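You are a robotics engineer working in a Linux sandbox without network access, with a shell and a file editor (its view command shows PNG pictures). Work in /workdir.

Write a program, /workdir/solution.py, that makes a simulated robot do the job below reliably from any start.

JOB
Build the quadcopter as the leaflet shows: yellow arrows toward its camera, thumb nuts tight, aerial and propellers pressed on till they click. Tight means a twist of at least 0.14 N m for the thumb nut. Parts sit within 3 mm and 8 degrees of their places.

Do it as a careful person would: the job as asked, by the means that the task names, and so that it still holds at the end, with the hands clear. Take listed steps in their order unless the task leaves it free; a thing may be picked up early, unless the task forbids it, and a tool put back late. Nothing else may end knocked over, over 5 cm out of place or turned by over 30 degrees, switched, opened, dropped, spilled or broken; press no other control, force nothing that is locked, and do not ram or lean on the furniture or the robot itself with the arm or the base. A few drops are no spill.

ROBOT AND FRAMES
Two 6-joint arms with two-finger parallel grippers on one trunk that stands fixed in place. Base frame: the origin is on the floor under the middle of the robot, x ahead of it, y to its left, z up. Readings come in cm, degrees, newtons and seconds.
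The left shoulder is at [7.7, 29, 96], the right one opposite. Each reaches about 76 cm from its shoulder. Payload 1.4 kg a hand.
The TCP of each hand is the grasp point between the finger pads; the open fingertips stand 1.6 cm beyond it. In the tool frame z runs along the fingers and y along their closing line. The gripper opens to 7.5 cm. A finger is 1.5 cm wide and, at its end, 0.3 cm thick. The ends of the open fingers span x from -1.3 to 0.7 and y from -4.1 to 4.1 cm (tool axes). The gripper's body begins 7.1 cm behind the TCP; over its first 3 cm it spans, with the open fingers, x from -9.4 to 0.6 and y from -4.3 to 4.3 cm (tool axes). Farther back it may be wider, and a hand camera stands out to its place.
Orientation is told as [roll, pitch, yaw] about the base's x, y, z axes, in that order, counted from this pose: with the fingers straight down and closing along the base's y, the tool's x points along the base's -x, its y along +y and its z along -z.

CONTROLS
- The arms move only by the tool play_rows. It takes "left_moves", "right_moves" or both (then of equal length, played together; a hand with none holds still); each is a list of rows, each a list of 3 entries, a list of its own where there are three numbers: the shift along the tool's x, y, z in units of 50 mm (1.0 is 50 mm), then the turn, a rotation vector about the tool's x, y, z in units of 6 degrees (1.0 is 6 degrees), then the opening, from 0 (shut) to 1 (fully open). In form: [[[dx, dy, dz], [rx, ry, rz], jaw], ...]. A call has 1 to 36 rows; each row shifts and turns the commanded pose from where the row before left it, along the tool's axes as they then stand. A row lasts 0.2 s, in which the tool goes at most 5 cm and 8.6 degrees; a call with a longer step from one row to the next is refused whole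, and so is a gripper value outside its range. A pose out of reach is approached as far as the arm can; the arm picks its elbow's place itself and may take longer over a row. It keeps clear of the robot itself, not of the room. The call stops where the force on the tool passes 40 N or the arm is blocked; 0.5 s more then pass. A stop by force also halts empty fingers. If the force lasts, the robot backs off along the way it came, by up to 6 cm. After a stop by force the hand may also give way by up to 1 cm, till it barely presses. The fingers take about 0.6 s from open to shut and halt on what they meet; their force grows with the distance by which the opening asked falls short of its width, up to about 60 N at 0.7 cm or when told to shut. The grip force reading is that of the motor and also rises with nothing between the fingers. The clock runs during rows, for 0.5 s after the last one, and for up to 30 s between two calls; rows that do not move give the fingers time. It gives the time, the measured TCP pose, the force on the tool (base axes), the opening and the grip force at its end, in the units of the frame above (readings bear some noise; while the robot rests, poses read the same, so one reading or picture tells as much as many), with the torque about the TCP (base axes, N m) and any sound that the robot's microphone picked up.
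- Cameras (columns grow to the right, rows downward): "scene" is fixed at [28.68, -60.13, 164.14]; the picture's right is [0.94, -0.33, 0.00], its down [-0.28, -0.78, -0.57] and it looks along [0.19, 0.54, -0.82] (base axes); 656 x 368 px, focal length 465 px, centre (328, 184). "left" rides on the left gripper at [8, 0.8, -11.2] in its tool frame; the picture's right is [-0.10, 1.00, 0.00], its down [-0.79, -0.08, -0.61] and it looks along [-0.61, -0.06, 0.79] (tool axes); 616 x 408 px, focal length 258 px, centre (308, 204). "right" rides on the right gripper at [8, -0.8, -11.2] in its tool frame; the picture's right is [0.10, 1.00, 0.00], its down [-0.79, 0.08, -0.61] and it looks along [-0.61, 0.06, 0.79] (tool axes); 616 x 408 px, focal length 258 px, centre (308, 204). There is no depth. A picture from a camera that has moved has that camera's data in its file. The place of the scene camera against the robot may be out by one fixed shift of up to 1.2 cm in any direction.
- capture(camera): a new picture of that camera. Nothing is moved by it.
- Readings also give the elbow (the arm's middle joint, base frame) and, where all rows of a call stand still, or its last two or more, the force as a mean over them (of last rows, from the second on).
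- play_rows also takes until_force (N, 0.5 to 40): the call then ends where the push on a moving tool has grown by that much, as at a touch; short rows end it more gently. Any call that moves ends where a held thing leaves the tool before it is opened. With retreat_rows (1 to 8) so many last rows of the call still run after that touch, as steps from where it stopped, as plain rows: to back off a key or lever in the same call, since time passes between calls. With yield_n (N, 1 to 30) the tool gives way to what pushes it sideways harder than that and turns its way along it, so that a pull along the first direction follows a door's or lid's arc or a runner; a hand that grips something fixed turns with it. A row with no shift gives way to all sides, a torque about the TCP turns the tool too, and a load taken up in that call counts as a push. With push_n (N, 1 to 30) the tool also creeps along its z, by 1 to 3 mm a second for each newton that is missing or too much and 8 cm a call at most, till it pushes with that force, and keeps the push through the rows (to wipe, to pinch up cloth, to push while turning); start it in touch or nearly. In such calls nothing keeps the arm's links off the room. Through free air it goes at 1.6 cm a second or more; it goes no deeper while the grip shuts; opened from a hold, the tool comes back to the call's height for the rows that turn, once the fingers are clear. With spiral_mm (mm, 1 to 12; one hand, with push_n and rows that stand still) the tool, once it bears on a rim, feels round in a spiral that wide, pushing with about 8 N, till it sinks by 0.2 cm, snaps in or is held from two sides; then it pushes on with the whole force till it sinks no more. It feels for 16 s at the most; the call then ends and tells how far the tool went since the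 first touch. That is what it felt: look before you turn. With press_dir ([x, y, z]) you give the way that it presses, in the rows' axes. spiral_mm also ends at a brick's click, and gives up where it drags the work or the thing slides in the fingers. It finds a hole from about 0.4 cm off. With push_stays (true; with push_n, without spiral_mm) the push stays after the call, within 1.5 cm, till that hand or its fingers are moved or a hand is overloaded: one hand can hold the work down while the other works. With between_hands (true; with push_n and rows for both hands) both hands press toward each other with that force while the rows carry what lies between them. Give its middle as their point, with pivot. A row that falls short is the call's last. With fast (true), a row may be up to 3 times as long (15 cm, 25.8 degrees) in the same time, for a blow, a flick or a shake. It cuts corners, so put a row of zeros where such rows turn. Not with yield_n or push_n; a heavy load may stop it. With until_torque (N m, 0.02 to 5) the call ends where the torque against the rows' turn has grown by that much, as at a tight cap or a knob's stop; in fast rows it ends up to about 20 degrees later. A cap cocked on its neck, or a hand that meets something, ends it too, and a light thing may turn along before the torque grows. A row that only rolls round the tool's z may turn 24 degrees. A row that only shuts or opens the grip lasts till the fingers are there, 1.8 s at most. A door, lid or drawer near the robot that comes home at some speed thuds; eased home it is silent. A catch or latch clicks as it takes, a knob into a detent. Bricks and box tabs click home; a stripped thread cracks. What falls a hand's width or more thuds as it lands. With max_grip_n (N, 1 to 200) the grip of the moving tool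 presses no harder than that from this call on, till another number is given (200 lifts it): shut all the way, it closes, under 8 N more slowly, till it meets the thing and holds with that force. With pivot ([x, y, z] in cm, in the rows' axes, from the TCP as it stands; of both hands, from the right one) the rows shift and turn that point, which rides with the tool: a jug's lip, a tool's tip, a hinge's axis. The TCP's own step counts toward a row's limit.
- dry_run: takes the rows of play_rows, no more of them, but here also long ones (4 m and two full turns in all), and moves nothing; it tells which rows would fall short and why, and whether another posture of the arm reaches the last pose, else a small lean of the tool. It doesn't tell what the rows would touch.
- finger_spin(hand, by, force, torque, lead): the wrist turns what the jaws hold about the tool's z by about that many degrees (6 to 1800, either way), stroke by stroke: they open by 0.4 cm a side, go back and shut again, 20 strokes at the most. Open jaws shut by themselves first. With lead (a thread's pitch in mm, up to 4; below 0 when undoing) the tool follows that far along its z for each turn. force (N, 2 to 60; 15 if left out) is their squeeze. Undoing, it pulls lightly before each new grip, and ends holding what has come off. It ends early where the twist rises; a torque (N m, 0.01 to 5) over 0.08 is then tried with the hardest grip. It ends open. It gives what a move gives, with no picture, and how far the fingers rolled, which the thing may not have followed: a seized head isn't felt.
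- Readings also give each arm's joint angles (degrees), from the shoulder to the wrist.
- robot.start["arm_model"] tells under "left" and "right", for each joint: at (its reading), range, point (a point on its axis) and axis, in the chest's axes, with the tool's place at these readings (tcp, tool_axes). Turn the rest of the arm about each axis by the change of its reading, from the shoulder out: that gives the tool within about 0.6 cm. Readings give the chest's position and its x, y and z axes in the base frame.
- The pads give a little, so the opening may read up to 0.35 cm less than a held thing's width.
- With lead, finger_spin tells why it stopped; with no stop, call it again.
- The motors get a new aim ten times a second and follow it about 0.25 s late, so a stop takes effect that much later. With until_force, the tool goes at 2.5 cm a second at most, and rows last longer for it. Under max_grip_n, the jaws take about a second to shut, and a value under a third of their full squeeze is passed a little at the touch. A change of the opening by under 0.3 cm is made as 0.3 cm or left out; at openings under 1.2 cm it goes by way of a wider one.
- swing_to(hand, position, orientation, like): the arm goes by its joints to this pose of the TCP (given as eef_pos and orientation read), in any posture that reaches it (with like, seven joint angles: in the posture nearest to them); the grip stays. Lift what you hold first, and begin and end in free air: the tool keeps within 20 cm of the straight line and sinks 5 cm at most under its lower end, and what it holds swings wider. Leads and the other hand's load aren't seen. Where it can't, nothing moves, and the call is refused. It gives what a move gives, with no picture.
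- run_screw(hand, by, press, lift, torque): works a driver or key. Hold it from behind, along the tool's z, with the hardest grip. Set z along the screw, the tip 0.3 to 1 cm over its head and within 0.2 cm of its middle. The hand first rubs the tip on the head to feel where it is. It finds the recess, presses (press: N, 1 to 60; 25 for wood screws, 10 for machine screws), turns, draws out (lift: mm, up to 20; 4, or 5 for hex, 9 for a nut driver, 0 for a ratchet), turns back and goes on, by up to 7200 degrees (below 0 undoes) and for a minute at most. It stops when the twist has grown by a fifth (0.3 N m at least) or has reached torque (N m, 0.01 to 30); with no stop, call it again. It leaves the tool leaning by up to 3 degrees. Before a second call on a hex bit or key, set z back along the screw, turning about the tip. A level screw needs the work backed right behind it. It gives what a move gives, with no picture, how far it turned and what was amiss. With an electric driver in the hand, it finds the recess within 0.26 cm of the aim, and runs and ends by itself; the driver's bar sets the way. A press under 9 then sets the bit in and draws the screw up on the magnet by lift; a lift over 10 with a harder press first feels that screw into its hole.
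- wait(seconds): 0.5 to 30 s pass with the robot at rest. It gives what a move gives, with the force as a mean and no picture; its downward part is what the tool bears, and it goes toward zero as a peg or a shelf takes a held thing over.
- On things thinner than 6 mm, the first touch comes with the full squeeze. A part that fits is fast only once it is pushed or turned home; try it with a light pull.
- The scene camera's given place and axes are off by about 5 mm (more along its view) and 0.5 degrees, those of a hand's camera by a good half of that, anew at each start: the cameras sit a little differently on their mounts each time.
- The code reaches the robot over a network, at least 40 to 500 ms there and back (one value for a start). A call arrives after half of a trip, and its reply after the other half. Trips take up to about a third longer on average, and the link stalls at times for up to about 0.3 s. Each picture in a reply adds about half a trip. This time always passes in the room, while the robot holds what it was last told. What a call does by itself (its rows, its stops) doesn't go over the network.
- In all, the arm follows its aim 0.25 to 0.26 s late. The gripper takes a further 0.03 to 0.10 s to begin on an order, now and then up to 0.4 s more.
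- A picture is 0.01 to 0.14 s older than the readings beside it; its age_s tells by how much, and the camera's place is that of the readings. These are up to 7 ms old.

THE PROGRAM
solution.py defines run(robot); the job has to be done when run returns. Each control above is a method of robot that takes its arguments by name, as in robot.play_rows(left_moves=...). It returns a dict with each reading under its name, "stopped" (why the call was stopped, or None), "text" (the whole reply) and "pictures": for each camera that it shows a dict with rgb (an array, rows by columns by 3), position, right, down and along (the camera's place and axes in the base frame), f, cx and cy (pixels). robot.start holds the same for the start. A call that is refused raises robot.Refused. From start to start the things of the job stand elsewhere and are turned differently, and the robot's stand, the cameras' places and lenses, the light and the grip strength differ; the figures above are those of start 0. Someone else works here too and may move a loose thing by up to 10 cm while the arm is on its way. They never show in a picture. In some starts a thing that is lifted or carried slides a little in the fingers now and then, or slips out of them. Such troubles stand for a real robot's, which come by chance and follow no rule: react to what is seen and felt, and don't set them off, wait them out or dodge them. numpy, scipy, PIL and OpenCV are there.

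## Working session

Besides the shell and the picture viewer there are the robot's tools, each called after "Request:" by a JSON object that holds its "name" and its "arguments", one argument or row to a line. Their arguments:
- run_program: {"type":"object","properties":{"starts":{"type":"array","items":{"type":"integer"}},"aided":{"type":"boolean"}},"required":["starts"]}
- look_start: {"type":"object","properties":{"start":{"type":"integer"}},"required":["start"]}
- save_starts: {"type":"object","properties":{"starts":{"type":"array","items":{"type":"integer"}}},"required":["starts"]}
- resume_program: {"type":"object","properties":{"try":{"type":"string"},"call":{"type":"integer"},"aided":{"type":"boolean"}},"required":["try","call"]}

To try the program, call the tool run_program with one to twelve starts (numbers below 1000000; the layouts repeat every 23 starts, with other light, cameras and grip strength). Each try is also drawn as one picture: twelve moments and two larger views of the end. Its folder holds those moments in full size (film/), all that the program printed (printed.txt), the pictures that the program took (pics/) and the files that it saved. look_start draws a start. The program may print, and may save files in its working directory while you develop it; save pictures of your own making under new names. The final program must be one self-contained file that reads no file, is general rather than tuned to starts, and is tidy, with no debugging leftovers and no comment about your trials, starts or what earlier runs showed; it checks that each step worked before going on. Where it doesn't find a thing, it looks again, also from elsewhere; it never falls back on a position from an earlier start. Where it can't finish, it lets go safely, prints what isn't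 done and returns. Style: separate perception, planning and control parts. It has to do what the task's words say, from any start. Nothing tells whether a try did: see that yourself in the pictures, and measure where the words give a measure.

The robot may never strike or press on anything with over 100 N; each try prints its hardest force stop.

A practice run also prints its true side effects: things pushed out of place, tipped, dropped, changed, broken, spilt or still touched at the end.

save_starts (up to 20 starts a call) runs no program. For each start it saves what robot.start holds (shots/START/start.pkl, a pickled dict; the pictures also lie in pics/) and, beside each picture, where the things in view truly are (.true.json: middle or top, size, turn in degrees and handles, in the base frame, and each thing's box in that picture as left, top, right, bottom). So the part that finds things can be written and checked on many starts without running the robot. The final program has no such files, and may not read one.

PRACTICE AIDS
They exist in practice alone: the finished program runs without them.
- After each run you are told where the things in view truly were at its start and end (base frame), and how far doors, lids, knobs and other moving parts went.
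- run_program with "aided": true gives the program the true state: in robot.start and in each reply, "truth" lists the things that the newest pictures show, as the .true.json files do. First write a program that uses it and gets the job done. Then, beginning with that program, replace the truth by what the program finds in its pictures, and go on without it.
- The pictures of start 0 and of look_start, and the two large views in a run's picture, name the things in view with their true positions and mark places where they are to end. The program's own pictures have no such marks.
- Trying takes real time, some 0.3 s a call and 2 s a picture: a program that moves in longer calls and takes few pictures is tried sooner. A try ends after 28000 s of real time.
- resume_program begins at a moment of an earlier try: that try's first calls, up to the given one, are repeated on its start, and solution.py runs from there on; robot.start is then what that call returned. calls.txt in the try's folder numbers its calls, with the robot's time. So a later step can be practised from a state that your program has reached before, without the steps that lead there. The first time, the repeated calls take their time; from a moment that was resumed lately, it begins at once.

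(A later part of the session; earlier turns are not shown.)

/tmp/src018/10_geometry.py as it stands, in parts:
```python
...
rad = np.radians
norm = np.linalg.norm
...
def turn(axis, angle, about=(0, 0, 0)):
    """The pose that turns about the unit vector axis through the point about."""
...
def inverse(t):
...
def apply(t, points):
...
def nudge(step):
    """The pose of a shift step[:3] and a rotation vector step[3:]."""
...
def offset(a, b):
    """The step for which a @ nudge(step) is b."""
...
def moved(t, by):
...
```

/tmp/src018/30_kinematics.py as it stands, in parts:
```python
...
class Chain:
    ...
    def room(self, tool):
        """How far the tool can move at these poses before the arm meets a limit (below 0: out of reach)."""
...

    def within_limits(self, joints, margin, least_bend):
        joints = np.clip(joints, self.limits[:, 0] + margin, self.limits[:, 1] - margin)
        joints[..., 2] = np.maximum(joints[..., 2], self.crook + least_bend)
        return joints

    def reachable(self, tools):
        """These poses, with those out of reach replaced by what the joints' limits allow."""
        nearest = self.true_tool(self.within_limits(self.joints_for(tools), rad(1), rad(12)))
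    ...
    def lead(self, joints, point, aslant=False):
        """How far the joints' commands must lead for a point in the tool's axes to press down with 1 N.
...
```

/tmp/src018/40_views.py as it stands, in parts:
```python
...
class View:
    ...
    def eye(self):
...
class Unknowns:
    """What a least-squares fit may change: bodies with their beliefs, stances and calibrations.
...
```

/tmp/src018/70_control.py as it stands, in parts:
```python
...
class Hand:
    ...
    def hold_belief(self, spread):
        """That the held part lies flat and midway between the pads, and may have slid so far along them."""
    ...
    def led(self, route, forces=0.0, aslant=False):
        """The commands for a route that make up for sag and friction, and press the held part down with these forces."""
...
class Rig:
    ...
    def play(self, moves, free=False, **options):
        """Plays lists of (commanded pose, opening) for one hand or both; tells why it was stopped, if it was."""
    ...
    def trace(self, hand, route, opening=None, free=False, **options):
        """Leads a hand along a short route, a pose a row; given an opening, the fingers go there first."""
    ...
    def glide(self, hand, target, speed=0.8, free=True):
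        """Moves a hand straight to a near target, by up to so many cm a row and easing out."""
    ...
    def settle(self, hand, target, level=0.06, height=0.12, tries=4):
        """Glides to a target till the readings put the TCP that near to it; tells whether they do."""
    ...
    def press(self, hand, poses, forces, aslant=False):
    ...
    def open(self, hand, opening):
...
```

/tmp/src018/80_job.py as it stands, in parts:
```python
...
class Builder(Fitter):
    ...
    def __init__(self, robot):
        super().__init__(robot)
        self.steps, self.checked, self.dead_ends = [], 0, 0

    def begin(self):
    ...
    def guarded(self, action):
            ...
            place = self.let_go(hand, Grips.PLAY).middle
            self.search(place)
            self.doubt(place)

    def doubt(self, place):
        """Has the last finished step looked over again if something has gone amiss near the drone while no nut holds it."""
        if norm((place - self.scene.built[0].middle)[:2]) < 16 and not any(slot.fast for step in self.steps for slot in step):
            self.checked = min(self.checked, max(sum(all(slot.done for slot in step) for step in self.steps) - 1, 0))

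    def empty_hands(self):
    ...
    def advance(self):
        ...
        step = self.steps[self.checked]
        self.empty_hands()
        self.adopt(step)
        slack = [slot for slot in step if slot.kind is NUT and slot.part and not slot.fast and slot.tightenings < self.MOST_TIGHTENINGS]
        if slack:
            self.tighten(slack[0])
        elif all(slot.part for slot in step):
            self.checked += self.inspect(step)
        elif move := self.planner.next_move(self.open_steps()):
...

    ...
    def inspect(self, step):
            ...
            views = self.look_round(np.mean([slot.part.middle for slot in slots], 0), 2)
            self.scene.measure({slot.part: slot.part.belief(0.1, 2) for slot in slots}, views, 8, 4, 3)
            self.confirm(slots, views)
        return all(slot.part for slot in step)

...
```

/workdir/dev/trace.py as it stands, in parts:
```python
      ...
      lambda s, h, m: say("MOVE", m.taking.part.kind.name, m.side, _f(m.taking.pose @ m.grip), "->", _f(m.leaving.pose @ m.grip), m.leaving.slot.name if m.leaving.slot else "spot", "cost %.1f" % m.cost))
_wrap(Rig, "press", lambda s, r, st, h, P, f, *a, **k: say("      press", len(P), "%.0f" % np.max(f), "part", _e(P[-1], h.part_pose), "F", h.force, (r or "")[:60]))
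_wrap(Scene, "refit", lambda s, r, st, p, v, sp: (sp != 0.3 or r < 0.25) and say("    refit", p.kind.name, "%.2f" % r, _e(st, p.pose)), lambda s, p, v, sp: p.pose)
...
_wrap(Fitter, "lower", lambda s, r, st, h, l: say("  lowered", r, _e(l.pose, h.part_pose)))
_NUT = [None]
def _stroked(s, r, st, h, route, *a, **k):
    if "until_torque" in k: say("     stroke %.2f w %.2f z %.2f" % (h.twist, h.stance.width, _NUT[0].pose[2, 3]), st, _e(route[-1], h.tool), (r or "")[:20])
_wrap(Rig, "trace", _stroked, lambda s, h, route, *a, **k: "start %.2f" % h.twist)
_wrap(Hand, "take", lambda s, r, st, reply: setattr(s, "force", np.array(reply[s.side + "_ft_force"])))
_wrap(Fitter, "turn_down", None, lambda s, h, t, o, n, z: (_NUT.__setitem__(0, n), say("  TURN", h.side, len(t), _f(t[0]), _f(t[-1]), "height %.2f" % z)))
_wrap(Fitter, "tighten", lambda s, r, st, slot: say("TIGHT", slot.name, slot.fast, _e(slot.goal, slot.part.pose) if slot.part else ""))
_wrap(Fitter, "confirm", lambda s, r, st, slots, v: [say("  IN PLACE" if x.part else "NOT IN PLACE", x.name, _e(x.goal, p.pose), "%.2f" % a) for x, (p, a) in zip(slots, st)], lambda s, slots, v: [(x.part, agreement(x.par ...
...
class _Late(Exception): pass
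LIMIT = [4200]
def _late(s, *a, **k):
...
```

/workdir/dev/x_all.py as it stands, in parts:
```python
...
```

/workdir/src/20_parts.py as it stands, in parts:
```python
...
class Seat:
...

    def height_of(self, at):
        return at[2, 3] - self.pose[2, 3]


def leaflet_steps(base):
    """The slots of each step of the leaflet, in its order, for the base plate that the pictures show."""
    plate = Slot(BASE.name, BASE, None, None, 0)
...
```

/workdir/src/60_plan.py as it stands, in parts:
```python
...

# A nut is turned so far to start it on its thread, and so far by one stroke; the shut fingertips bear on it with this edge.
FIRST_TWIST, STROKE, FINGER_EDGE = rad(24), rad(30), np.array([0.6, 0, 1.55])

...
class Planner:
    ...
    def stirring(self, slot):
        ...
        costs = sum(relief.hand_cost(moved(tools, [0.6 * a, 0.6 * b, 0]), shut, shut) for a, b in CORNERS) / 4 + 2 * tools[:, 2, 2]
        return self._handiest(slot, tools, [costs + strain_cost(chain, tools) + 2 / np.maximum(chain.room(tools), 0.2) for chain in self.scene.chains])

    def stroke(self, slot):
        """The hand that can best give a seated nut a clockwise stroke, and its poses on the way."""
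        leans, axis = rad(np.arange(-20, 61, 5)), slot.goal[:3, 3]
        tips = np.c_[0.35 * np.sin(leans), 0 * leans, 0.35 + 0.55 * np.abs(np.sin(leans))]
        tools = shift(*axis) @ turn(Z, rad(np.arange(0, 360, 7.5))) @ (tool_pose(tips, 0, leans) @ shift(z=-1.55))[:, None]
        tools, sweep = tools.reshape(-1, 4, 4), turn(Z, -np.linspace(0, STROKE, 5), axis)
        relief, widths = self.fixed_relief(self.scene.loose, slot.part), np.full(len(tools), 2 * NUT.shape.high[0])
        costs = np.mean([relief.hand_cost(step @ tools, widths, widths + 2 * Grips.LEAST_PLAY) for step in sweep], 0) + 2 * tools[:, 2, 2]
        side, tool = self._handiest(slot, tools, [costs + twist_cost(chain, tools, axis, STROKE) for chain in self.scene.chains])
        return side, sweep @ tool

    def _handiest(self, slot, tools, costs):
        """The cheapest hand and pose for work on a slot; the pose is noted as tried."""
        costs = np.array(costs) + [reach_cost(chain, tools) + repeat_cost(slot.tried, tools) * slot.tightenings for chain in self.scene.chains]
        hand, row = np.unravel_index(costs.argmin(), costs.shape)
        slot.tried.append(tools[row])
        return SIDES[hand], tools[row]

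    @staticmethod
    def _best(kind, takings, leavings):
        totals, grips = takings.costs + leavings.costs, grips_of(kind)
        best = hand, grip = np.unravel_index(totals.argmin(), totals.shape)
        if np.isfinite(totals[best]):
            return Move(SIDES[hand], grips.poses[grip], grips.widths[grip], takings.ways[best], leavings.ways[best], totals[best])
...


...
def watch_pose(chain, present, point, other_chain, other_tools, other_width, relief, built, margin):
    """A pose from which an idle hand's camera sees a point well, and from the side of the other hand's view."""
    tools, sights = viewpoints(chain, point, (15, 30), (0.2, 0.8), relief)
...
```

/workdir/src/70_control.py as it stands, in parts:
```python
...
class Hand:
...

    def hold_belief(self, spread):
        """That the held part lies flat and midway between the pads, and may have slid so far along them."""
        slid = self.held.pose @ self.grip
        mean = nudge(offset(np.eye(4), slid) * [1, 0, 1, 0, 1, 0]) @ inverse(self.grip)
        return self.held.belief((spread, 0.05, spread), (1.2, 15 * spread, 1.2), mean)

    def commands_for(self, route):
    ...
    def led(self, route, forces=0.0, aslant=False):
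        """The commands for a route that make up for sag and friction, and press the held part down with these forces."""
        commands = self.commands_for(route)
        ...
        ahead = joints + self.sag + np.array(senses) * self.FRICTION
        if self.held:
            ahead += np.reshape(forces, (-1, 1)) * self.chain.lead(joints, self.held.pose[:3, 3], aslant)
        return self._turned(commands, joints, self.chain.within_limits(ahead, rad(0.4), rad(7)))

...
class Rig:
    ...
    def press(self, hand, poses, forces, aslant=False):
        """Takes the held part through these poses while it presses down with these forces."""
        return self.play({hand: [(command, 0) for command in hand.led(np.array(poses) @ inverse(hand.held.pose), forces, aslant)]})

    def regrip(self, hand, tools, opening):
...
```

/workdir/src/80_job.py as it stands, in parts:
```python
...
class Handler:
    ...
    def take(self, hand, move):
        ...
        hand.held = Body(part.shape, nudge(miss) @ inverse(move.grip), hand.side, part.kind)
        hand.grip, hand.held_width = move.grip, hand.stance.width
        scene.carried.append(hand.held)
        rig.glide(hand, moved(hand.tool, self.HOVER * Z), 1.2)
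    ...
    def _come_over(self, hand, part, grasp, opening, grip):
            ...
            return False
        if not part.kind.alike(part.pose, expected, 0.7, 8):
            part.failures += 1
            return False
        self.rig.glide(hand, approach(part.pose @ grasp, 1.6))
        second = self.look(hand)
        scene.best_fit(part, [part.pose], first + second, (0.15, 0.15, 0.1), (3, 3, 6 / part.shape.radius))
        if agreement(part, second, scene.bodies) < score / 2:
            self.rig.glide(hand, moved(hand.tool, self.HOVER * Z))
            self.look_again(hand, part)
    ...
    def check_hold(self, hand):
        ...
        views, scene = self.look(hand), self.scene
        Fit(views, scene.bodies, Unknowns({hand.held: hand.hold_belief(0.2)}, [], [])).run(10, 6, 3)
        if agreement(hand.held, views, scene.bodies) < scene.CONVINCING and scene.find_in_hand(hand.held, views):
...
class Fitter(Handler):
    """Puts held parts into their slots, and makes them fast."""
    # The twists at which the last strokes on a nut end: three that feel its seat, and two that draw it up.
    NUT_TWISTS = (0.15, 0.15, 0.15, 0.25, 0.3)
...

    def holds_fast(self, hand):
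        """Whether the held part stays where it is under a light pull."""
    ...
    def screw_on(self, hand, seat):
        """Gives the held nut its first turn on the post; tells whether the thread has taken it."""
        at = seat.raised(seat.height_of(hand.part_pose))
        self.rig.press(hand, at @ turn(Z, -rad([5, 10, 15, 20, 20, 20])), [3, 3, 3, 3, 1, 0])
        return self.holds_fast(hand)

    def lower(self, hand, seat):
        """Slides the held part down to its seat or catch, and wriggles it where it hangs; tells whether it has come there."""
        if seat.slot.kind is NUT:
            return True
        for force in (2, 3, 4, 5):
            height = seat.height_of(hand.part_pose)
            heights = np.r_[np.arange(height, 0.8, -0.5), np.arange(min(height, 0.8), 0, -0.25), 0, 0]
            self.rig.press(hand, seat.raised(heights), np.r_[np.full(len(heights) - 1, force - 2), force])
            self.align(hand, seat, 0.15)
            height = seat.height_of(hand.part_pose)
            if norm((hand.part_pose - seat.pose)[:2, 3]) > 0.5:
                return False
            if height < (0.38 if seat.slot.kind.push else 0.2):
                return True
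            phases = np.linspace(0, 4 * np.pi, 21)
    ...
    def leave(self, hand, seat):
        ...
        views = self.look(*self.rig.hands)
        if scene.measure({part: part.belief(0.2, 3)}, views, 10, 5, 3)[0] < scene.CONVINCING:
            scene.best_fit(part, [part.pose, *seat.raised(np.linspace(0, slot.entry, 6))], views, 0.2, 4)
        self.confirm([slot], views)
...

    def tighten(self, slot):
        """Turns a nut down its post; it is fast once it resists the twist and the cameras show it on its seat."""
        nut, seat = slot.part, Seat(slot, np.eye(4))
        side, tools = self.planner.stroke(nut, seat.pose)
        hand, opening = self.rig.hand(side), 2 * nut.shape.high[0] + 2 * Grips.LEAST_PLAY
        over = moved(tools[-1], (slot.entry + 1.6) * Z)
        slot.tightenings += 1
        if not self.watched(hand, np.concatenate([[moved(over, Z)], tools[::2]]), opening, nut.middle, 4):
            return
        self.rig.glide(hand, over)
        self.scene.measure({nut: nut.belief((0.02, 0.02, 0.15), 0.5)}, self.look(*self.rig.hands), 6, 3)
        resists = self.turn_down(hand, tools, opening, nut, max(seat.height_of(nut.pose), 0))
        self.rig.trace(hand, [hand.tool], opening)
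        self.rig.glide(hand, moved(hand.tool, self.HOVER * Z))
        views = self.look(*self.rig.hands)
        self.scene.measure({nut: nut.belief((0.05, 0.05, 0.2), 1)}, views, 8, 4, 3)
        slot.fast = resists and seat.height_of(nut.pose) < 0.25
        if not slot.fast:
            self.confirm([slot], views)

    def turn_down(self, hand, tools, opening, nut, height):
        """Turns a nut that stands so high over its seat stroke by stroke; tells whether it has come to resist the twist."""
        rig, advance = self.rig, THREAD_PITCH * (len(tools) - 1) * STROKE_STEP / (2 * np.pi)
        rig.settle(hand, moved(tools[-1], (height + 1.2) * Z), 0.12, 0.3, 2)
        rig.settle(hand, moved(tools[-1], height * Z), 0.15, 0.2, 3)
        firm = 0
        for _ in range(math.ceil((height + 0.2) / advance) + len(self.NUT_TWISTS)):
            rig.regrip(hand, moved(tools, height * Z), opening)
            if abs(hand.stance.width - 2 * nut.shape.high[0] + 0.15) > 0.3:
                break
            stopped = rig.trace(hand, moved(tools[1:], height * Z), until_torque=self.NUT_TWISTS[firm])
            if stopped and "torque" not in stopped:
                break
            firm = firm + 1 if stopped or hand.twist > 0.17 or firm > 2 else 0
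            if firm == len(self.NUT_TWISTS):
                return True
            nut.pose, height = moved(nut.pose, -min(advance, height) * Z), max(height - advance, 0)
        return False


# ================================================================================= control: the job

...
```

```bash
cd /workdir && cat > /tmp/e1.py <<'E'
exec(open('/workdir/dev/sub.py').read())
sub('src/30_kinematics.py', [('''    def within_limits(self, joints, margin, least_bend):
        joints = np.clip(joints, self.limits[:, 0] + margin, self.limits[:, 1] - margin)
        joints[..., 2] = np.maximum(joints[..., 2], self.crook + least_bend)
        return joints
''', '''    def within_limits(self, joints, margin, least_bend):
        """The nearest joint angles that keep off the limits; too straight an arm is bent with its wrist nearly in place."""
        _, upper, fore, _ = self.lengths
        bending = np.array([0, -fore, upper + fore, -upper, 0, 0]) / (upper + fore)
        joints = joints + bending * np.maximum(self.crook + least_bend - joints[..., 2:3], 0)
        return np.clip(joints, self.limits[:, 0] + margin, self.limits[:, 1] - margin)
''')])
sub('src/70_control.py', [('''    def hold_belief(self, spread):
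        """That the held part lies flat and midway between the pads, and may have slid so far along them."""
        slid = self.held.pose @ self.grip
        mean = nudge(offset(np.eye(4), slid) * [1, 0, 1, 0, 1, 0]) @ inverse(self.grip)
        return self.held.belief((spread, 0.05, spread), (1.2, 15 * spread, 1.2), mean)
''', '''    def hold_belief(self):
        """That the held part lies between the pads as it was gripped, but may have slid a little along them."""
        return self.held.belief((0.2, 0.05, 0.2), (1.2, min(self.held.shape.radius, 4), 1.2), inverse(self.grip))

    def within_reach(self, route):
        """The route, halted where it would leave the arm's reach."""
        reached = np.minimum.accumulate(self.chain.room(route @ inverse(self.stance.fix)) > -0.1).sum()
        return route[np.minimum(np.arange(len(route)), max(reached - 1, 0))]
'''),
('''        """The commands for a route that make up for sag and friction, and press the held part down with these forces."""''',
 '''        """The commands for a route that make up for sag and friction, and press down with these forces."""'''),
('''        if self.held:
            ahead += np.reshape(forces, (-1, 1)) * self.chain.lead(joints, self.held.pose[:3, 3], aslant)
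''', '''        ahead += np.reshape(forces, (-1, 1)) * self.chain.lead(joints, self.held.pose[:3, 3] if self.held else FINGER_EDGE, aslant)
'''),
('''        """Takes the held part through these poses while it presses down with these forces."""
        return self.play({hand: [(command, 0) for command in hand.led(np.array(poses) @ inverse(hand.held.pose), forces, aslant)]})
''', '''        """Takes the held part, or else the shut hand, through these poses while it presses down with these forces."""
        tools = np.array(poses) @ (inverse(hand.held.pose) if hand.held else np.eye(4))
        return self.play({hand: [(command, 0) for command in hand.led(tools, forces, aslant)]})
''')])
sub('src/60_plan.py', [('''    """A pose from which an idle hand's camera sees a point well, and from the side of the other hand's view."""''',
'''    """A pose clear of the other hand's, from which an idle hand's camera sees a point well past the first of these."""'''),
('''        return self._handiest(slot, tools, [costs + strain_cost(chain, tools) + 2 / np.maximum(chain.room(tools), 0.2) for chain in self.scene.chains])
''', '''        costs += relief.sight_cost(tools) / 2
        return self._handiest(slot, tools, [costs + strain_cost(chain, tools) + 2 / np.maximum(chain.room(tools), 0.2) for chain in self.scene.chains])
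''')])
sub('src/80_job.py', [
('''        hand.grip, hand.held_width = move.grip, hand.stance.width
''', '''        hand.grip, hand.held_width = inverse(hand.held.pose), hand.stance.width
'''),
('''        if not part.kind.alike(part.pose, expected, 0.7, 8):
            part.failures += 1
            return False
''', '''        if not part.kind.alike(part.pose, expected, 0.7, 8):
            part.failures += 1
            if part.failures > 2:
                self.lose(part)
            return False
'''),
('''        if agreement(part, second, scene.bodies) < score / 2:
''', '''        if agreement(part, second, scene.bodies) < score / 4:
            part.failures += 1
'''),
('''Unknowns({hand.held: hand.hold_belief(0.2)}, [], [])''', '''Unknowns({hand.held: hand.hold_belief()}, [], [])'''),
])
between('src/80_job.py', '''    # The twists at which the last strokes''', '''    def holds_fast(self, hand):''', '''    NUT_TWIST, STIRRING_FORCE, STIRRING_RADIUS, STIRRING_ROWS = 0.24, 3.5, 0.7, 12

    def fit(self, hand, leaving, grip):
        """Fits the held part in its slot, where it was to be left with this grip; tells whether that went at the first go."""
        slot, tries = leaving.slot, 0
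        for _ in range(4):
            leaving, grip = self.adapted(hand, leaving, grip), inverse(hand.held.pose)
            if not (leaving and leaving.slot) or tries == 2:
                break
            seat = Seat(slot, inverse(slot.goal) @ leaving.pose)
            if not self.bring(hand, seat) or self.adapted(hand, leaving, grip) is not leaving:
                continue
            tries += 1
            if self.engage(hand, seat) and self.lower(hand, seat) and (not slot.kind.push or self.click_home(hand, seat)):
                self.leave(hand, seat)
                return tries == 1
            self.rig.trace(hand, [hand.tool])
            self.rig.glide(hand, seat.raised(slot.entry + 1.5) @ inverse(hand.held.pose), free=False)
        return False

    def align(self, hand, seat, reach=6):
        """Measures with both cameras how the held part lies in the hand and stands to the part that is to bear it."""
        views, scene, host = self.look(*self.rig.hands), self.scene, seat.slot.host.part
        hosts = {} if host.kind is BASE else {host: host.belief(0.03, 0.5)}
        score = scene.measure({hand.held: hand.hold_belief()} | hosts, views, reach, 5, 3)[0]
        if score < scene.CONVINCING and scene.find_in_hand(hand.held, views):
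            hand.grip = inverse(hand.held.pose)
            score = scene.measure({hand.held: hand.hold_belief()} | hosts, views, 5, 3)[0]
        return score > scene.FAINT

    def bring(self, hand, seat):
        """Takes the held part to just over its slot, with the other hand looking on; tells whether the cameras show it there."""
        entry, other = seat.slot.entry, self.rig.other(hand)
        tools = moved(seat.pose @ inverse(hand.held.pose), np.array([entry + 0.3, entry + 2.2, 0, entry + 5])[:, None] * Z)
        for margin in (3, 7, 0.5, np.inf):
            watch = watch_pose(other.chain, other.tool, apply(seat.pose, entry * Z), hand.chain, tools, hand.stance.width,
                               self.relief(), self.scene.built, margin)
            if (watch is not None or margin == np.inf) and self.travel(hand, tools[1], 0, watch):
                self.rig.glide(hand, moved(tools[1], -Z))
                return self.align(hand, seat, 10)
        return False

    def engage(self, hand, seat):
        """Sets the held part on its post or into its socket; tells whether it has gone in."""
        rig, entry = self.rig, seat.slot.entry
        for attempt in range(3):
            rig.glide(hand, seat.raised(entry + 0.4) @ inverse(hand.held.pose))
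            self.align(hand, seat)
            if hand.chain.room(seat.raised(np.array([0, entry])) @ inverse(hand.held.pose)).min() < 0:
                return False
            for aside in [0] + [0.15 * np.exp(1j * (attempt + 2.1 * k)) for k in range(3 * bool(attempt))]:
                mouth = moved(seat.raised(entry), [aside.real, aside.imag, 0])
                rig.settle(hand, moved(mouth, 0.25 * Z) @ inverse(hand.held.pose), 0.07, 0.15, 2)
                rig.press(hand, moved(mouth, np.array([0.1, 0, 0, 0, 0])[:, None] * Z), [0, 0, 1, 2, 3])
                sunk = seat.height_of(hand.part_pose) < entry - min(0.35, entry / 3)
                if seat.aside_of(hand.part_pose) < 0.5 and (self.screw_on(hand, seat) if seat.slot.kind is NUT else sunk):
                    return True
                rig.press(hand, moved(mouth, np.array([0, 0.2, 0.3])[:, None] * Z), 0)
        return False

''')
sub('src/80_job.py', [
('''        at = seat.raised(seat.height_of(hand.part_pose))
        self.rig.press(hand, at @ turn(Z, -rad([5, 10, 15, 20, 20, 20])), [3, 3, 3, 3, 1, 0])
''', '''        poses = seat.raised(seat.height_of(hand.part_pose)) @ turn(Z, -FIRST_TWIST * np.array([0.25, 0.5, 0.75, 1, 1, 1]))
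        self.rig.press(hand, hand.within_reach(poses @ inverse(hand.held.pose)) @ hand.held.pose, [3, 3, 3, 3, 1, 0])
'''),
('''        if seat.slot.kind is NUT:
            return True
        for force in (2, 3, 4, 5):
''', '''        kind = seat.slot.kind
        if kind is NUT:
            return True
        low_enough = 0.38 if kind.push else seat.slot.entry - 1.2 if kind is SPACER else 0.2
        for force in (2, 3, 4, 5):
'''),
('''            self.align(hand, seat, 0.15)
            height = seat.height_of(hand.part_pose)
            if norm((hand.part_pose - seat.pose)[:2, 3]) > 0.5:
                return False
            if height < (0.38 if seat.slot.kind.push else 0.2):
''', '''            self.align(hand, seat, 8)
            height = seat.height_of(hand.part_pose)
            if seat.aside_of(hand.part_pose) > 0.5:
                return False
            if height < low_enough:
'''),
('''        if scene.measure({part: part.belief(0.2, 3)}, views, 10, 5, 3)[0] < scene.CONVINCING:
''', '''        if scene.measure({part: part.belief(0.2, 3)}, views, 10, 5, 3)[0] < scene.CONVINCING or not slot.holds(part.pose):
''')])
between('src/80_job.py', '''    def tighten(self, slot):''', '''# ================================================================================= control: the job''', '''    def tighten(self, slot):
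        """Runs a nut down its post and draws it up; it is fast once it resists the twist and is seen on its seat."""
        self.spin_down(slot)
        hand, resists = self.draw_up(slot)
        slot.tightenings += 1
        slot.fast = resists and self.gauge(hand, slot) < 0.25

    def gauge(self, hand, slot):
        """Measures with a hand's camera where that hand is, and how high a nut stands over its seat."""
        nut = slot.part
        nut.pose = moved(slot.goal, (nut.middle[2] - slot.goal[2, 3] - NUT_TALL / 2) * Z)
        self.scene.measure({nut: nut.belief((0.02, 0.02, 0.15), 0.5)}, self.look(hand), 8, 4, 3)
        return np.clip(nut.pose[2, 3] - slot.goal[2, 3], 0, slot.entry)

    def spin_down(self, slot):
        """Runs a loose nut down its post by stirring its top with the shut fingertips."""
        side, tool = self.planner.stirring(slot)
        hand, rig = self.rig.hand(side), self.rig
        if not self.travel(hand, moved(tool, self.HOVER * Z), 0):
            return
        for _ in range(2):
            rig.glide(hand, moved(tool, 1.4 * Z))
            height = self.gauge(hand, slot)
            if _ and height < 0.12:
                break
            self.stir(hand, tool, height)
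            slot.part.pose = slot.goal
        rig.glide(hand, moved(tool, self.HOVER * Z))

    def stir(self, hand, tool, height):
        """Takes the fingertips round and round on a nut that stands so high, as long as they stay on its top."""
        rig, rounds = self.rig, 3 * math.ceil((height + 0.2) / THREAD_PITCH / 2.5)
        turns = np.arange(rounds * self.STIRRING_ROWS + 1) / self.STIRRING_ROWS
        circle = self.STIRRING_RADIUS * np.c_[np.cos(2 * np.pi * turns), -np.sin(2 * np.pi * turns)]
        tools = moved(tool, np.c_[circle, np.maximum(height - THREAD_PITCH * turns, 0)])
        rig.settle(hand, moved(tools[0], 0.35 * Z), 0.1, 0.2, 2)
        rig.press(hand, moved(tools[0], np.array([0.15, 0, 0])[:, None] * Z), [0, 1, 2])
        for piece in np.split(tools[1:], rounds // 3):
            if rig.press(hand, piece, self.STIRRING_FORCE) or hand.tool[2, 3] < piece[-1, 2, 3] - 0.4:
                break
        rig.glide(hand, moved(hand.tool, Z), free=False)

    def draw_up(self, slot):
        """Gives a nut strokes with the fingers; returns the hand, and whether two strokes running have met the full twist."""
        side, tools = self.planner.stroke(slot)
        hand, rig, width, firm = self.rig.hand(side), self.rig, 2 * NUT.shape.high[0], 0
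        opening = width + 2 * Grips.LEAST_PLAY
        if not self.travel(hand, moved(tools[0], self.HOVER * Z), opening):
            return hand, False
        rig.glide(hand, moved(tools[0], 1.8 * Z))
        tools = moved(tools, self.gauge(hand, slot) * Z)
        rig.settle(hand, moved(tools[0], 1.2 * Z), 0.12, 0.3, 2)
        rig.settle(hand, tools[0], 0.15, 0.2, 3)
        for _ in range(12):
            rig.regrip(hand, tools, opening)
            if abs(hand.stance.width - width + 0.15) > 0.3:
                break
            stopped = rig.trace(hand, hand.within_reach(tools[1:]), until_torque=self.NUT_TWIST)
            firm = firm + 1 if stopped and "torque" in stopped else 0
            if firm == 2 or stopped and not firm:
                break
        rig.trace(hand, [hand.tool], opening)
        rig.glide(hand, moved(hand.tool, self.HOVER * Z))
        return hand, firm == 2


''')
sub('src/20_parts.py', [('''    def height_of(self, at):
        return at[2, 3] - self.pose[2, 3]
''', '''    def height_of(self, at):
        return at[2, 3] - self.pose[2, 3]

    def aside_of(self, at):
        return norm((at - self.pose)[:2, 3])
''')])
E
python3 /tmp/e1.py; cat dev/sub.py; cat build.sh; sed -n 160,206p src/45_fit.py
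```

```text
def sub(path, pairs):
    path='/workdir/'+path;s=open(path).read()
    for a,b in pairs:
        assert s.count(a)==1,(path,a,s.count(a))
        s=s.replace(a,b)
    open(path,'w').write(s)
def between(path, a, b, new):
    """replaces from the start of a up to the start of b (b None: the end)"""
    path='/workdir/'+path;s=open(path).read();assert s.count(a)==1,(a,s.count(a));i=s.index(a);j=s.index(b,i) if b else len(s)
    open(path,'w').write(s[:i]+new+s[j:])
#!/bin/bash
# usage: build.sh [experiment file]  -> solution.py (with tracing if an experiment is given)
cd /workdir; mkdir -p hist
if [ -n "$1" ]; then cat src/*.py dev/rec.py dev/keys.py dev/trace.py "$@" > solution.py; else cat src/*.py > solution.py; fi
n=$(ls runs | cut -d_ -f1 | sort -n | tail -1); cp solution.py hist/$(printf %03d $((10#$n+1))).py
    def _flaws(self):
        """Errors in pixels that many points share: blur swells the outline, and edges that face one way are out together."""
        signs = np.where(self.outward, self.outward, 1)[:, None]
        sectors = np.round(heading(self.across * signs) / rad(45)) % 8 + 8 * (self.outward == 0)
        return np.c_[0.4 * self.outward, 0.3 * signs * (sectors[:, None] == np.arange(16))]


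class Fit:
    """Moves the unknowns till the edges of the free bodies and the marks lie on those of the pictures."""

    def __init__(self, views, bodies, unknowns, marks=()):
        self.views, self.bodies, self.unknowns = views, bodies, unknowns
        self.leaders = {body: leader for leader in unknowns.beliefs for body in leader.members}
        self.marks = list(dict.fromkeys([*self.leaders, *marks]))
        self.outlines = []

    def run(self, *reaches):
        """Each reach is how many pixels from the expected edges one round searches."""
        for reach in reaches:
            stages = [Stage(view, self.bodies) for view in self.views]
            outlines = [Outline(stage, body, reach) for stage in stages for body in self.marks]
            self.outlines = [outline for outline in outlines if len(outline.rows) >= 4]
            for tolerance in np.geomspace(reach / 2, max(reach / 8, 0.7), 5):
                self._step(tolerance)
        return self

    def _rates(self, outline):
        """The motion of an outline's body against the lens, for each unknown."""
        view, body = outline.view, outline.body
        leader = self.leaders.get(body, body)
        links = [(view.stance, -adjoint(view.stance.tool)), (leader, adjoint(leader.seen_at(view)))]
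        if body.carrier:
            links.append((view.stances[body.carrier], adjoint(view.stances[body.carrier].tool)))
        if self.unknowns.chains:
            links.append((view.stance.chain, -view.stance.lens_rates()))
            if body.carrier:
                links.append((view.stances[body.carrier].chain, view.stances[body.carrier].tool_rates()))
        return self.unknowns.rates(links)

    def _step(self, tolerance):
        normal, right = np.zeros((self.unknowns.size,) * 2), np.zeros(self.unknowns.size)
        for outline in self.outlines:
            (square, pull), rates = outline.equations(tolerance), self._rates(outline)
            used = np.flatnonzero(rates.any(0))
            normal[np.ix_(used, used)] += rates[:, used].T @ square @ rates[:, used]
            right += rates.T @ pull
        self.unknowns.solve(normal, right)
```

```bash
cd /workdir && cat > /tmp/e2.py <<'E'
exec(open('/workdir/dev/sub.py').read())
sub('src/80_job.py', [
('''        self.steps, self.checked, self.dead_ends = [], 0, 0
''', '''        self.steps, self.checked, self.dead_ends, self.shaken = [], 0, 0, False
'''),
('''            self.search(place)
            self.doubt(place)
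''', '''            self.search(place)
            self.doubt(place)
        except (self.rig.robot.Refused, ValueError) as error:
            print("A move was given up:", error)
            self.dead_ends += 1
            for hand in self.rig.hands:
                self.rig.regain(hand)
'''),
('''        """Has the last finished step looked over again if something has gone amiss near the drone while no nut holds it."""
        if norm((place - self.scene.built[0].middle)[:2]) < 16 and not any(slot.fast for step in self.steps for slot in step):
            self.checked''', '''        """If something has gone amiss near the drone, has it found anew, and its last step looked over unless a nut holds it."""
        self.shaken |= norm((place - self.scene.built[0].middle)[:2]) < 16
        if self.shaken and not any(slot.fast for step in self.steps for slot in step):
            self.checked'''),
('''        self.empty_hands()
        self.adopt(step)
''', '''        self.empty_hands()
        if self.shaken:
            self.scene.relocate(self.look_round(self.scene.built[0].middle, 2))
            self.shaken = False
        self.adopt(step)
'''),
('''            self.tighten(slack[0])
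''', '''            self.tighten(slack[0])
            self.inspect(slack[:1])
'''),
('''            self.scene.measure({slot.part: slot.part.belief(0.1, 2) for slot in slots}, views, 8, 4, 3)
''', '''            self.scene.relocate(views)
            self.scene.measure({slot.part: slot.part.belief(0.1, 2) for slot in slots}, views, 8, 4, 3)
''')])
sub('dev/trace.py', [
('''_NUT = [None]
''', ''),
('''say("     stroke %.2f w %.2f z %.2f" % (h.twist, h.stance.width, _NUT[0].pose[2, 3]), st,''', '''say("     stroke %.2f w %.2f" % (h.twist, h.stance.width), st,'''),
('''_wrap(Fitter, "turn_down", None, lambda s, h, t, o, n, z: (_NUT.__setitem__(0, n), say("  TURN", h.side, len(t), _f(t[0]), _f(t[-1]), "height %.2f" % z)))
''', '''_wrap(Fitter, "gauge", lambda s, r, st, h, slot: say("  GAUGE %.2f" % r))
_wrap(Planner, "stirring", lambda s, r, st, slot: say("  STIR", r[0], _f(r[1]), "room %.1f" % s.scene.chains[SIDES.index(r[0])].room(r[1])))
_wrap(Planner, "stroke", lambda s, r, st, slot: say("  TURN", r[0], _f(r[1][0]), _f(r[1][-1]), "room", s.scene.chains[SIDES.index(r[0])].room(r[1][::4])))
_wrap(Scene, "relocate", lambda s, r, st, v: (st[0] is not s.mat.pose or st[1] is not s.built[0].pose) and say("  RELOCATED", _e(st[0], s.mat.pose), _e(st[1], s.built[0].pose)), lambda s, v: (s.mat.pose, s.built[0].pose))
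'''),
('''"part", _e(P[-1], h.part_pose)''', '''"part", _e(P[-1], h.part_pose if h.held else h.tool)'''),
('LIMIT = [4200]', 'LIMIT = [2600]')])
sub('dev/trace.py', [('''(st[0] is not s.mat.pose or st[1] is not s.built[0].pose)''', '''(norm(st[0] - s.mat.pose) + norm(st[1] - s.built[0].pose) > 1e-3)''')])
E
python3 /tmp/e2.py; cat dev/rec.py; ./build.sh dev/x_all.py; cat > /tmp/nutplan.py <<'E'
import pickle,sys
exec(open('/workdir/solution.py').read())
class R: pass
seen=set()
for n in (24,25,26,28,29,31,32,34):
    P=pickle.load(open(f'/workdir/runs/018_start{n}/points.pkl','rb'))
    k=next(k for k,p in P.items() if p['checked']==4)
    r=R(); r.start=P[k]['start']; r.log=[0]
    b=_B[0]=Builder(r); restore(b,P[k])
    print(n, b.scene.built[0].pose[:2,3])
    for slot in b.steps[4]:
        t=b.planner._fittings([slot],[])
        h,g=np.unravel_index(t.costs.argmin(),t.costs.shape)
        tool=t.ways[h,g].pose@grips_of(NUT).poses[g] if np.isfinite(t.costs.min()) else np.eye(4)
        slot.part=Body(NUT.shape,slot.goal,kind=NUT); b.scene.built.append(slot.part)
        LOG.clear(); b.planner.stirring(slot); b.planner.stroke(slot)
        print('  ',slot.name[:11],'fit',SIDES[h][0],'%.1f'%t.costs.min(),_f(tool)[-9:],'n',(t.costs<t.costs.min()+3).sum(),'|',*[re.sub(r'\(.*?\) ','',l.split(' ',4)[-1].strip()[3:]) for l in LOG])
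E
python3 /tmp/nutplan.py
```

```text
import pickle, time, traceback
class Recorder:
    def __init__(self, robot):
        self._r, self.start, self.Refused, self.log = robot, robot.start, robot.Refused, [("start", {}, self._light(robot.start))]
    def _light(self, d):
        d = dict(d)
        d["pictures"] = {k: {a: b for a, b in p.items() if a != "rgb"} for k, p in d.get("pictures", {}).items()}
        return d
    def __getattr__(self, name):
        def call(**kw):
            try:
                d = getattr(self._r, name)(**kw)
            except self.Refused as e:
                self.log.append((name, kw, {"refused": str(e)}))
                raise
            self.log.append((name, kw, self._light(d)))
            return d
        return call
    def dump(self):
        pickle.dump(self.log, open("log.pkl", "wb"))
24 [54.71 -3.12]
   front left  fit r 1.0 ) L25 b75 n 33 | .5,-6.2,83.4) L30 b10 room 8.2 .5,-6.6,82.6) L25 b60 L25 b30 room [5.82 6.89]
   front right fit l 1.2  L25 b-30 n 35 | .4,-0.3,83.4) L35 b30 room 7.9 .3,0.1,82.6) L25 b-30 L25 b-60 room [4.22 3.52]
   rear right  fit r 2.0 ) L40 b60 n 24 | .2,0.2,83.3) L40 b-30 room 5.4 .3,-0.8,82.5) L40 b60 L40 b30 room [3.65 5.46]
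   rear left t fit l 2.9  L45 b-30 n 20 | .3,-6.3,83.4) L35 b20 room 5.5 .0,-5.6,82.4) L45 b-38 L45 b-68 room [4.59 2.21]
25 [55.13 -2.5 ]
   front left  fit r 1.3 ) L25 b76 n 30 | ht L35 b30 room 10.2 ht L25 b60 L25 b30 room [5.19 6.26]
   front right fit l 1.2  L35 b-44 n 32 | ht L35 b30 room 7.3 t L25 b-30 L25 b-60 room [4.38 3.63]
   rear right  fit r 2.8 ) L40 b61 n 22 | t L40 b-30 room 5.5 ht L40 b68 L40 b38 room [2.03 4.71]
   rear left t fit l 3.8  L50 b-44 n 22 | ht L35 b30 room 4.9 t L45 b-38 L45 b-68 room [4.74 2.26]
26 [55.02 -7.63]
   front left  fit r 0.9 ) L15 b75 n 35 | ht L30 b-20 room 7.9 ht L20 b68 L20 b38 room [5.01 6.2 ]
   front right fit l 1.1  L35 b-45 n 27 | ht L30 b30 room 7.8 t L40 b-30 L40 b-60 room [6.21 7.06]
   rear right  fit r 2.0 ) L35 b60 n 27 | ht L40 b30 room 7.0 ht L35 b53 L35 b23 room [4.04 5.23]
   rear left t fit r 3.8 ) L35 b60 n 20 | ht L35 b20 room 7.1 ht L50 b90 L50 b60 room [1.12 9.53]
28 [56.61  1.18]
   front left  fit r 1.4 ) L30 b60 n 27 | ht L35 b20 room 7.4 ht L30 b53 L30 b23 room [5.26 5.81]
   front right fit l 1.3  L30 b-30 n 31 | t L35 b-30 room 8.4 t L25 b-22 L25 b-52 room [4.47 3.91]
   rear right  fit r 3.5 ) L45 b60 n 18 | t L40 b-30 room 5.4 ht L45 b68 L45 b38 room [1.35 4.06]
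   rear left t fit l 3.3  L45 b-30 n 23 | ht L40 b30 room 4.7 t L45 b-38 L45 b-68 room [4.94 1.94]
29 [55.02 -8.38]
   front left  fit r 0.7 ) L15 b74 n 37 | ht L30 b-20 room 9.0 ht L15 b68 L15 b38 room [4.54 5.13]
   front right fit l 1.5  L35 b-31 n 39 | ht L25 b30 room 6.5 t L35 b-30 L35 b-60 room [4.81 4. ]
   rear right  fit r 2.0 ) L35 b59 n 22 | ht L35 b30 room 5.8 ht L35 b53 L35 b23 room [5.06 6.31]
   rear left t fit r 3.8 ) L30 b59 n 12 | ht L30 b20 room 5.9 ht L50 b90 L50 b60 room [ 1.96 10.49]
31 [56.48 -7.8 ]
   front left  fit r 1.1 ) L20 b45 n 33 | ht L30 b-20 room 6.7 ht L20 b60 L20 b30 room [4.06 4.99]
   front right fit l 1.3  L40 b-45 n 31 | ht L30 b30 room 6.5 t L35 b-30 L35 b-60 room [4.68 3.8 ]
   rear right  fit r 2.7 ) L40 b60 n 18 | ht L40 b30 room 5.7 ht L40 b60 L40 b30 room [3.64 6.06]
   rear left t fit r 3.7 ) L35 b60 n 10 | ht L35 b20 room 5.7 t L-20 b0 L-20 b-30 room [-24.68 -26.79]
32 [56.53  2.1 ]
   front left  fit r 1.2 ) L30 b45 n 36 | ht L35 b40 room 7.2 ht L30 b60 L30 b30 room [4.45 5.56]
   front right fit l 1.1  L30 b-45 n 30 | t L35 b-20 room 9.0 t L25 b-30 L25 b-60 room [5.12 4.04]
   rear right  fit r 3.6 ) L50 b60 n 15 | t L40 b-20 room 6.0 ht L45 b68 L45 b38 room [1.1 3.71]
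   rear left t fit l 3.1  L45 b-30 n 25 | ht L40 b30 room 4.4 t L45 b-38 L45 b-68 room [5.55 2.43]
34 [55.92  1.  ]
   front left  fit r 1.2 ) L30 b44 n 30 | .5,-2.1,83.4) L35 b30 room 8.2 .6,-2.5,82.6) L30 b60 L30 b30 room [5.36 6.53]
   front right fit l 1.3  L25 b-46 n 30 | .6,4.2,83.4) L35 b-30 room 9.1 .5,4.3,82.6) L25 b-30 L25 b-60 room [5.12 4.12]
   rear right  fit r 2.8 ) L45 b59 n 18 | .5,4.2,83.4) L40 b-30 room 6.0 .6,3.2,82.4) L45 b68 L45 b38 room [1.97 4.7 ]
   rear left t fit l 3.2  L40 b-31 n 28 | .4,-2.3,83.4) L40 b30 room 5.4 .2,-1.5,82.4) L45 b-38 L45 b-68 room [5.58 2.63]
```

```bash
cd /workdir && cat > /tmp/nutplan2.py <<'E'
import pickle,sys
exec(open('/workdir/solution.py').read())
class R: pass
for n in (31,26,28):
    P=pickle.load(open(f'/workdir/runs/018_start{n}/points.pkl','rb'))
    k=next(k for k,p in P.items() if p['checked']==4)
    r=R(); r.start=P[k]['start']; r.log=[0]
    b=_B[0]=Builder(r); restore(b,P[k])
    slot=b.steps[4][3]; axis=slot.goal[:3,3]
    print(n,axis)
    relief=b.planner.fixed_relief(b.scene.loose)
    bs=np.arange(-90,121,7.5)
    print('   ',*['%5.0f'%x for x in bs])
    for lean in (30,35,40,45,50,55,60):
        l=rad(lean); tip=np.array([0.35*np.sin(l),0,0.35+0.55*abs(np.sin(l))])
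        tools=shift(*axis)@turn(Z,rad(bs))@(tool_pose(tip,0,l)@shift(z=-1.55))
        w=np.full(len(bs),2.1)
        c=relief.hand_cost(tools,w,w+0.5)
        room=np.max([ch.room(tools) for ch in b.scene.chains],0)
        print(lean,' ',*['%5s'%('.' if rm<0 else '%.0f%s'%(rm,'X' if np.isinf(x) else '')) for x,rm in zip(c,room)])
E
python3 /tmp/nutplan2.py
```

```text
31 [ 59.51 -10.78  80.57]
      -90   -82   -75   -68   -60   -52   -45   -38   -30   -22   -15    -8     0     8    15    22    30    38    45    52    60    68    75    82    90    98   105   112   120
30       .     .     .     .     .     .     .     .     1    2X    2X    3X    3X    4X    4X    4X    4X    4X    3X    3X    2X     1     .     .     .     .     .     .     .
35       .     .     .     .     .     .     .     1     2    3X    4X    5X    6X    6X    6X    6X    6X    6X    5X    4X     3     2     1     .     .     .     .     .     .
40       .     .     .     .     .     .     0     2     3    5X    6X    7X    8X    8X    8X    8X    8X    8X    7X    6X     5     4     2     1     .     .     .     .     .
45       .     .     .     .     .     0     1     3    5X    6X    8X    9X    9X   10X   10X   10X   10X   10X    9X    8X     7     5     3     1     .     .     .     .     .
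50       .     .     .     0     1     2    2X    4X    6X    8X    9X   10X   11X   12X   12X   12X   12X   11X   11X    9X     8     6     4     2     .     .     .     .     .
55       .     .    0X     2     3    4X    4X    5X    7X    9X   10X   11X   12X   12X   13X   13X   13X   13X   12X   11X     9     8     5     3     .     .     .     .     .
60       .     .    2X     3     4    5X    6X    6X    8X   10X   10X   11X   11X   12X   13X   14X   14X   14X   13X   12X    11     9     6     3     0     .     .     .     .
26 [ 58.04 -10.61  80.58]
      -90   -82   -75   -68   -60   -52   -45   -38   -30   -22   -15    -8     0     8    15    22    30    38    45    52    60    68    75    82    90    98   105   112   120
30       .     .     .     .     .     .     .     1     2     3    4X    4X    5X    5X    5X    5X    5X    5X    4X    4X    3X     2     1     0     .     .     .     .     .
35       .     .     .     .     .     .     1     2     3    4X    5X    6X    7X    7X    7X    8X    7X    7X    6X    6X    5X     4     3     1     .     .     .     .     .
40       .     .     .     .     .     .     1     3     5    6X    7X    8X    9X    9X   10X   10X    9X    9X    8X    8X    6X     5     4     2     0     .     .     .     .
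45       .     .     .     .     1     1     2     4    6X    7X    9X   10X   11X   11X   12X   12X   11X   11X   10X    9X    8X     7     5     3     1     .     .     .     .
50       .     .    0X     2     3     3    4X    5X    7X    9X   10X   11X   11X   12X   12X   13X   13X   12X   12X   11X    10     8     6     4     1     .     .     .     .
55       .    0X    2X     3     4    5X    5X    6X    8X    9X   10X   10X   11X   12X   12X   13X   14X   13X   13X   12X    11     9     7     4     1     .     .     .     .
60       .    1X    3X     5     6    7X    7X    7X    9X    9X    9X   10X   11X   11X   12X   13X   14X   14X   14X   13X    12    10     8     5     2     .     .     .     .
28 [59.59 -1.83 80.59]
      -90   -82   -75   -68   -60   -52   -45   -38   -30   -22   -15    -8     0     8    15    22    30    38    45    52    60    68    75    82    90    98   105   112   120
30       .     .     .     .     .     .     .     .     .     .     .     .     .    0X    1X    1X    1X    1X    0X     .     .     .     .     .     .     .     .     .     .
35       .     .     .     .     .     0     1     1     1    1X    0X    1X    2X    2X    3X    3X    3X    3X    2X    2X    1X     0     .     .     .     .     .     .     .
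40       .     .     .     0     1     2     3     3     3    3X    3X    3X    4X    4X    5X    5X    5X    5X    5X    4X     3     2     1     .     .     .     .     .     .
45       .     .     1     2     3     4     5     5    5X    5X    4X    4X    5X    6X    7X    7X    7X    7X    6X    6X     5     4     2     0     .     .     .     .     .
50       .    0X    2X     4     5     6    6X    7X    7X    7X    6X    6X    7X    8X    9X    9X    9X    9X    8X    8X     6     5     3     1     .     .     .     .     .
55       .    1X    3X     5     6    7X    8X    9X    9X    9X    8X    7X    8X    8X    9X   10X   10X   11X   10X    9X     8     6     5     2     .     .     .     .     .
60       .    2X    5X    6X    8X    9X   10X   10X    9X    8X    8X    7X    7X    8X    9X    9X   10X   11X   12X   11X     9     8     6     4     1     .     .     .     .
```

```bash
cd /workdir && cat > /tmp/e3.py <<'E'
exec(open('/workdir/dev/sub.py').read())
between('src/60_plan.py', '''    def stroke(self, slot):''', '''    @staticmethod
    def _best(kind''', '''    def stroke(self, slot):
        """The hand that can best give a seated nut a clockwise stroke, and its poses on the way."""
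        leans, axis = rad(np.arange(-20, 61, 5)), slot.goal[:3, 3]
        tips = np.c_[0.35 * np.sin(leans), 0 * leans, 0.35 + 0.55 * np.abs(np.sin(leans))]
        tools = shift(*axis) @ turn(Z, rad(np.arange(0, 360, 3.0))) @ (tool_pose(tips, 0, leans) @ shift(z=-1.55))[:, None]
        tools, angles = np.tile(tools.reshape(-1, 4, 4), (len(STROKES), 1, 1)), np.repeat(STROKES, tools[..., 0, 0].size)
        sweeps = np.array([turn(Z, -share * angles, axis) @ tools for share in np.linspace(0, 1, 5)])
        relief, widths = self.fixed_relief(self.scene.loose, slot.part), np.full(len(tools), 2 * NUT.shape.high[0])
        costs = np.mean([relief.hand_cost(poses, widths, widths + 2 * Grips.LEAST_PLAY) for poses in sweeps], 0)
        costs += 2 * tools[:, 2, 2] + 1.5 / angles
        side, row = self._handiest(slot, tools, [costs + twist_cost(chain, tools, axis, angles) for chain in self.scene.chains])
        return side, sweeps[:, row]

    def _handiest(self, slot, tools, costs):
        """The cheapest hand and the number of its pose for work on a slot; that pose is noted as tried."""
        costs = np.array(costs) + [reach_cost(chain, tools) + repeat_cost(slot.tried, tools) * slot.tightenings for chain in self.scene.chains]
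        hand, row = np.unravel_index(costs.argmin(), costs.shape)
        if np.isinf(costs[hand, row]):
            raise ValueError(f"no hand can get at the {slot.name}")
        slot.tried.append(tools[row])
        return SIDES[hand], row

''')
sub('src/60_plan.py', [
('''        return self._handiest(slot, tools, [costs + strain_cost(chain, tools) + 2 / np.maximum(chain.room(tools), 0.2) for chain in self.scene.chains])
''', '''        efforts = [strain_cost(chain, tools) + 2 / np.maximum(chain.room(tools), 0.2) for chain in self.scene.chains]
        side, row = self._handiest(slot, tools, costs + np.array(efforts))
        return side, tools[row]
'''),
('''# A nut is turned so far to start it on its thread, and so far by one stroke; the shut fingertips bear on it with this edge.
FIRST_TWIST, STROKE, FINGER_EDGE = rad(24), rad(30), np.array([0.6, 0, 1.55])''',
'''# A nut is turned so far to start it on its thread, and by one of these strokes; the shut fingertips bear on it with this edge.
FIRST_TWIST, STROKES, FINGER_EDGE = rad(24), rad([33, 27, 21, 15]), np.array([0.6, 0, 1.55])''')])
E
python3 /tmp/e3.py; ./build.sh dev/x_all.py; sed -i 's/l.split(" ",4)/l/; s/\*\[re.sub.*/*[re.sub(r"\\(.*?\\) ","",l[l.index("#")+3:]) for l in LOG])/' /tmp/nutplan.py; time python3 /tmp/nutplan.py | grep "rear\|^[0-9]"
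```

```text
24 [54.71 -3.12]
   rear right  fit r 2.0 ) L40 b60 n 24 | STIR left L40 b-30 room 5.4 TURN right L40 b60 L40 b27 room [3.65 5.44]
   rear left t fit l 2.9  L45 b-30 n 20 | STIR right L35 b20 room 5.5 TURN left L45 b-36 L45 b-63 room [4.6 2.83]
25 [55.13 -2.5 ]
   rear right  fit r 2.8 ) L40 b61 n 22 | STIR left L40 b-30 room 5.5 TURN right L40 b60 L40 b33 room [3.03 4.8 ]
   rear left t fit l 3.8  L50 b-44 n 22 | STIR right L35 b30 room 4.9 TURN left L45 b-39 L45 b-66 room [4.72 2.48]
26 [55.02 -7.63]
   rear right  fit r 2.0 ) L35 b60 n 27 | STIR right L40 b30 room 7.0 TURN right L35 b57 L35 b24 room [3.6 5.24]
   rear left t fit r 3.8 ) L35 b60 n 20 | STIR right L35 b20 room 7.1 TURN left L50 b-48 L50 b-63 room [3.5 2.2]
28 [56.61  1.18]
   rear right  fit r 3.5 ) L45 b60 n 18 | STIR left L40 b-30 room 5.4 TURN right L45 b63 L45 b36 room [2.02 4.08]
   rear left t fit l 3.3  L45 b-30 n 23 | STIR right L40 b30 room 4.7 TURN left L45 b-39 L45 b-60 room [4.89 3.08]
29 [55.02 -8.38]
   rear right  fit r 2.0 ) L35 b59 n 22 | STIR right L35 b30 room 5.8 TURN right L35 b57 L35 b24 room [4.61 6.32]
   rear left t fit r 3.8 ) L30 b59 n 12 | STIR right L30 b20 room 5.9 TURN right L40 b84 L40 b63 room [2.59 6.93]
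31 [56.48 -7.8 ]
   rear right  fit r 2.7 ) L40 b60 n 18 | STIR right L40 b30 room 5.7 TURN right L40 b63 L40 b30 room [3.2 6.06]
   rear left t fit r 3.7 ) L35 b60 n 10 | STIR right L35 b20 room 5.7 TURN right L45 b78 L45 b57 room [2.5 7.09]
32 [56.53  2.1 ]
   rear right  fit r 3.6 ) L50 b60 n 15 | STIR left L40 b-20 room 6.0 TURN right L45 b57 L45 b36 room [2.48 3.73]
   rear left t fit l 3.1  L45 b-30 n 25 | STIR right L40 b30 room 4.4 TURN left L40 b-27 L40 b-54 room [3.63 2.47]
34 [55.92  1.  ]
   rear right  fit r 2.8 ) L45 b59 n 18 | STIR left L40 b-30 room 6.0 TURN right L45 b63 L45 b36 room [2.64 4.72]
   rear left t fit l 3.2  L40 b-31 n 28 | STIR right L40 b30 room 5.4 TURN left L45 b-36 L45 b-63 room [5.62 3.34]
real	0m10.627s
user	0m18.248s
sys	0m0.232s
```

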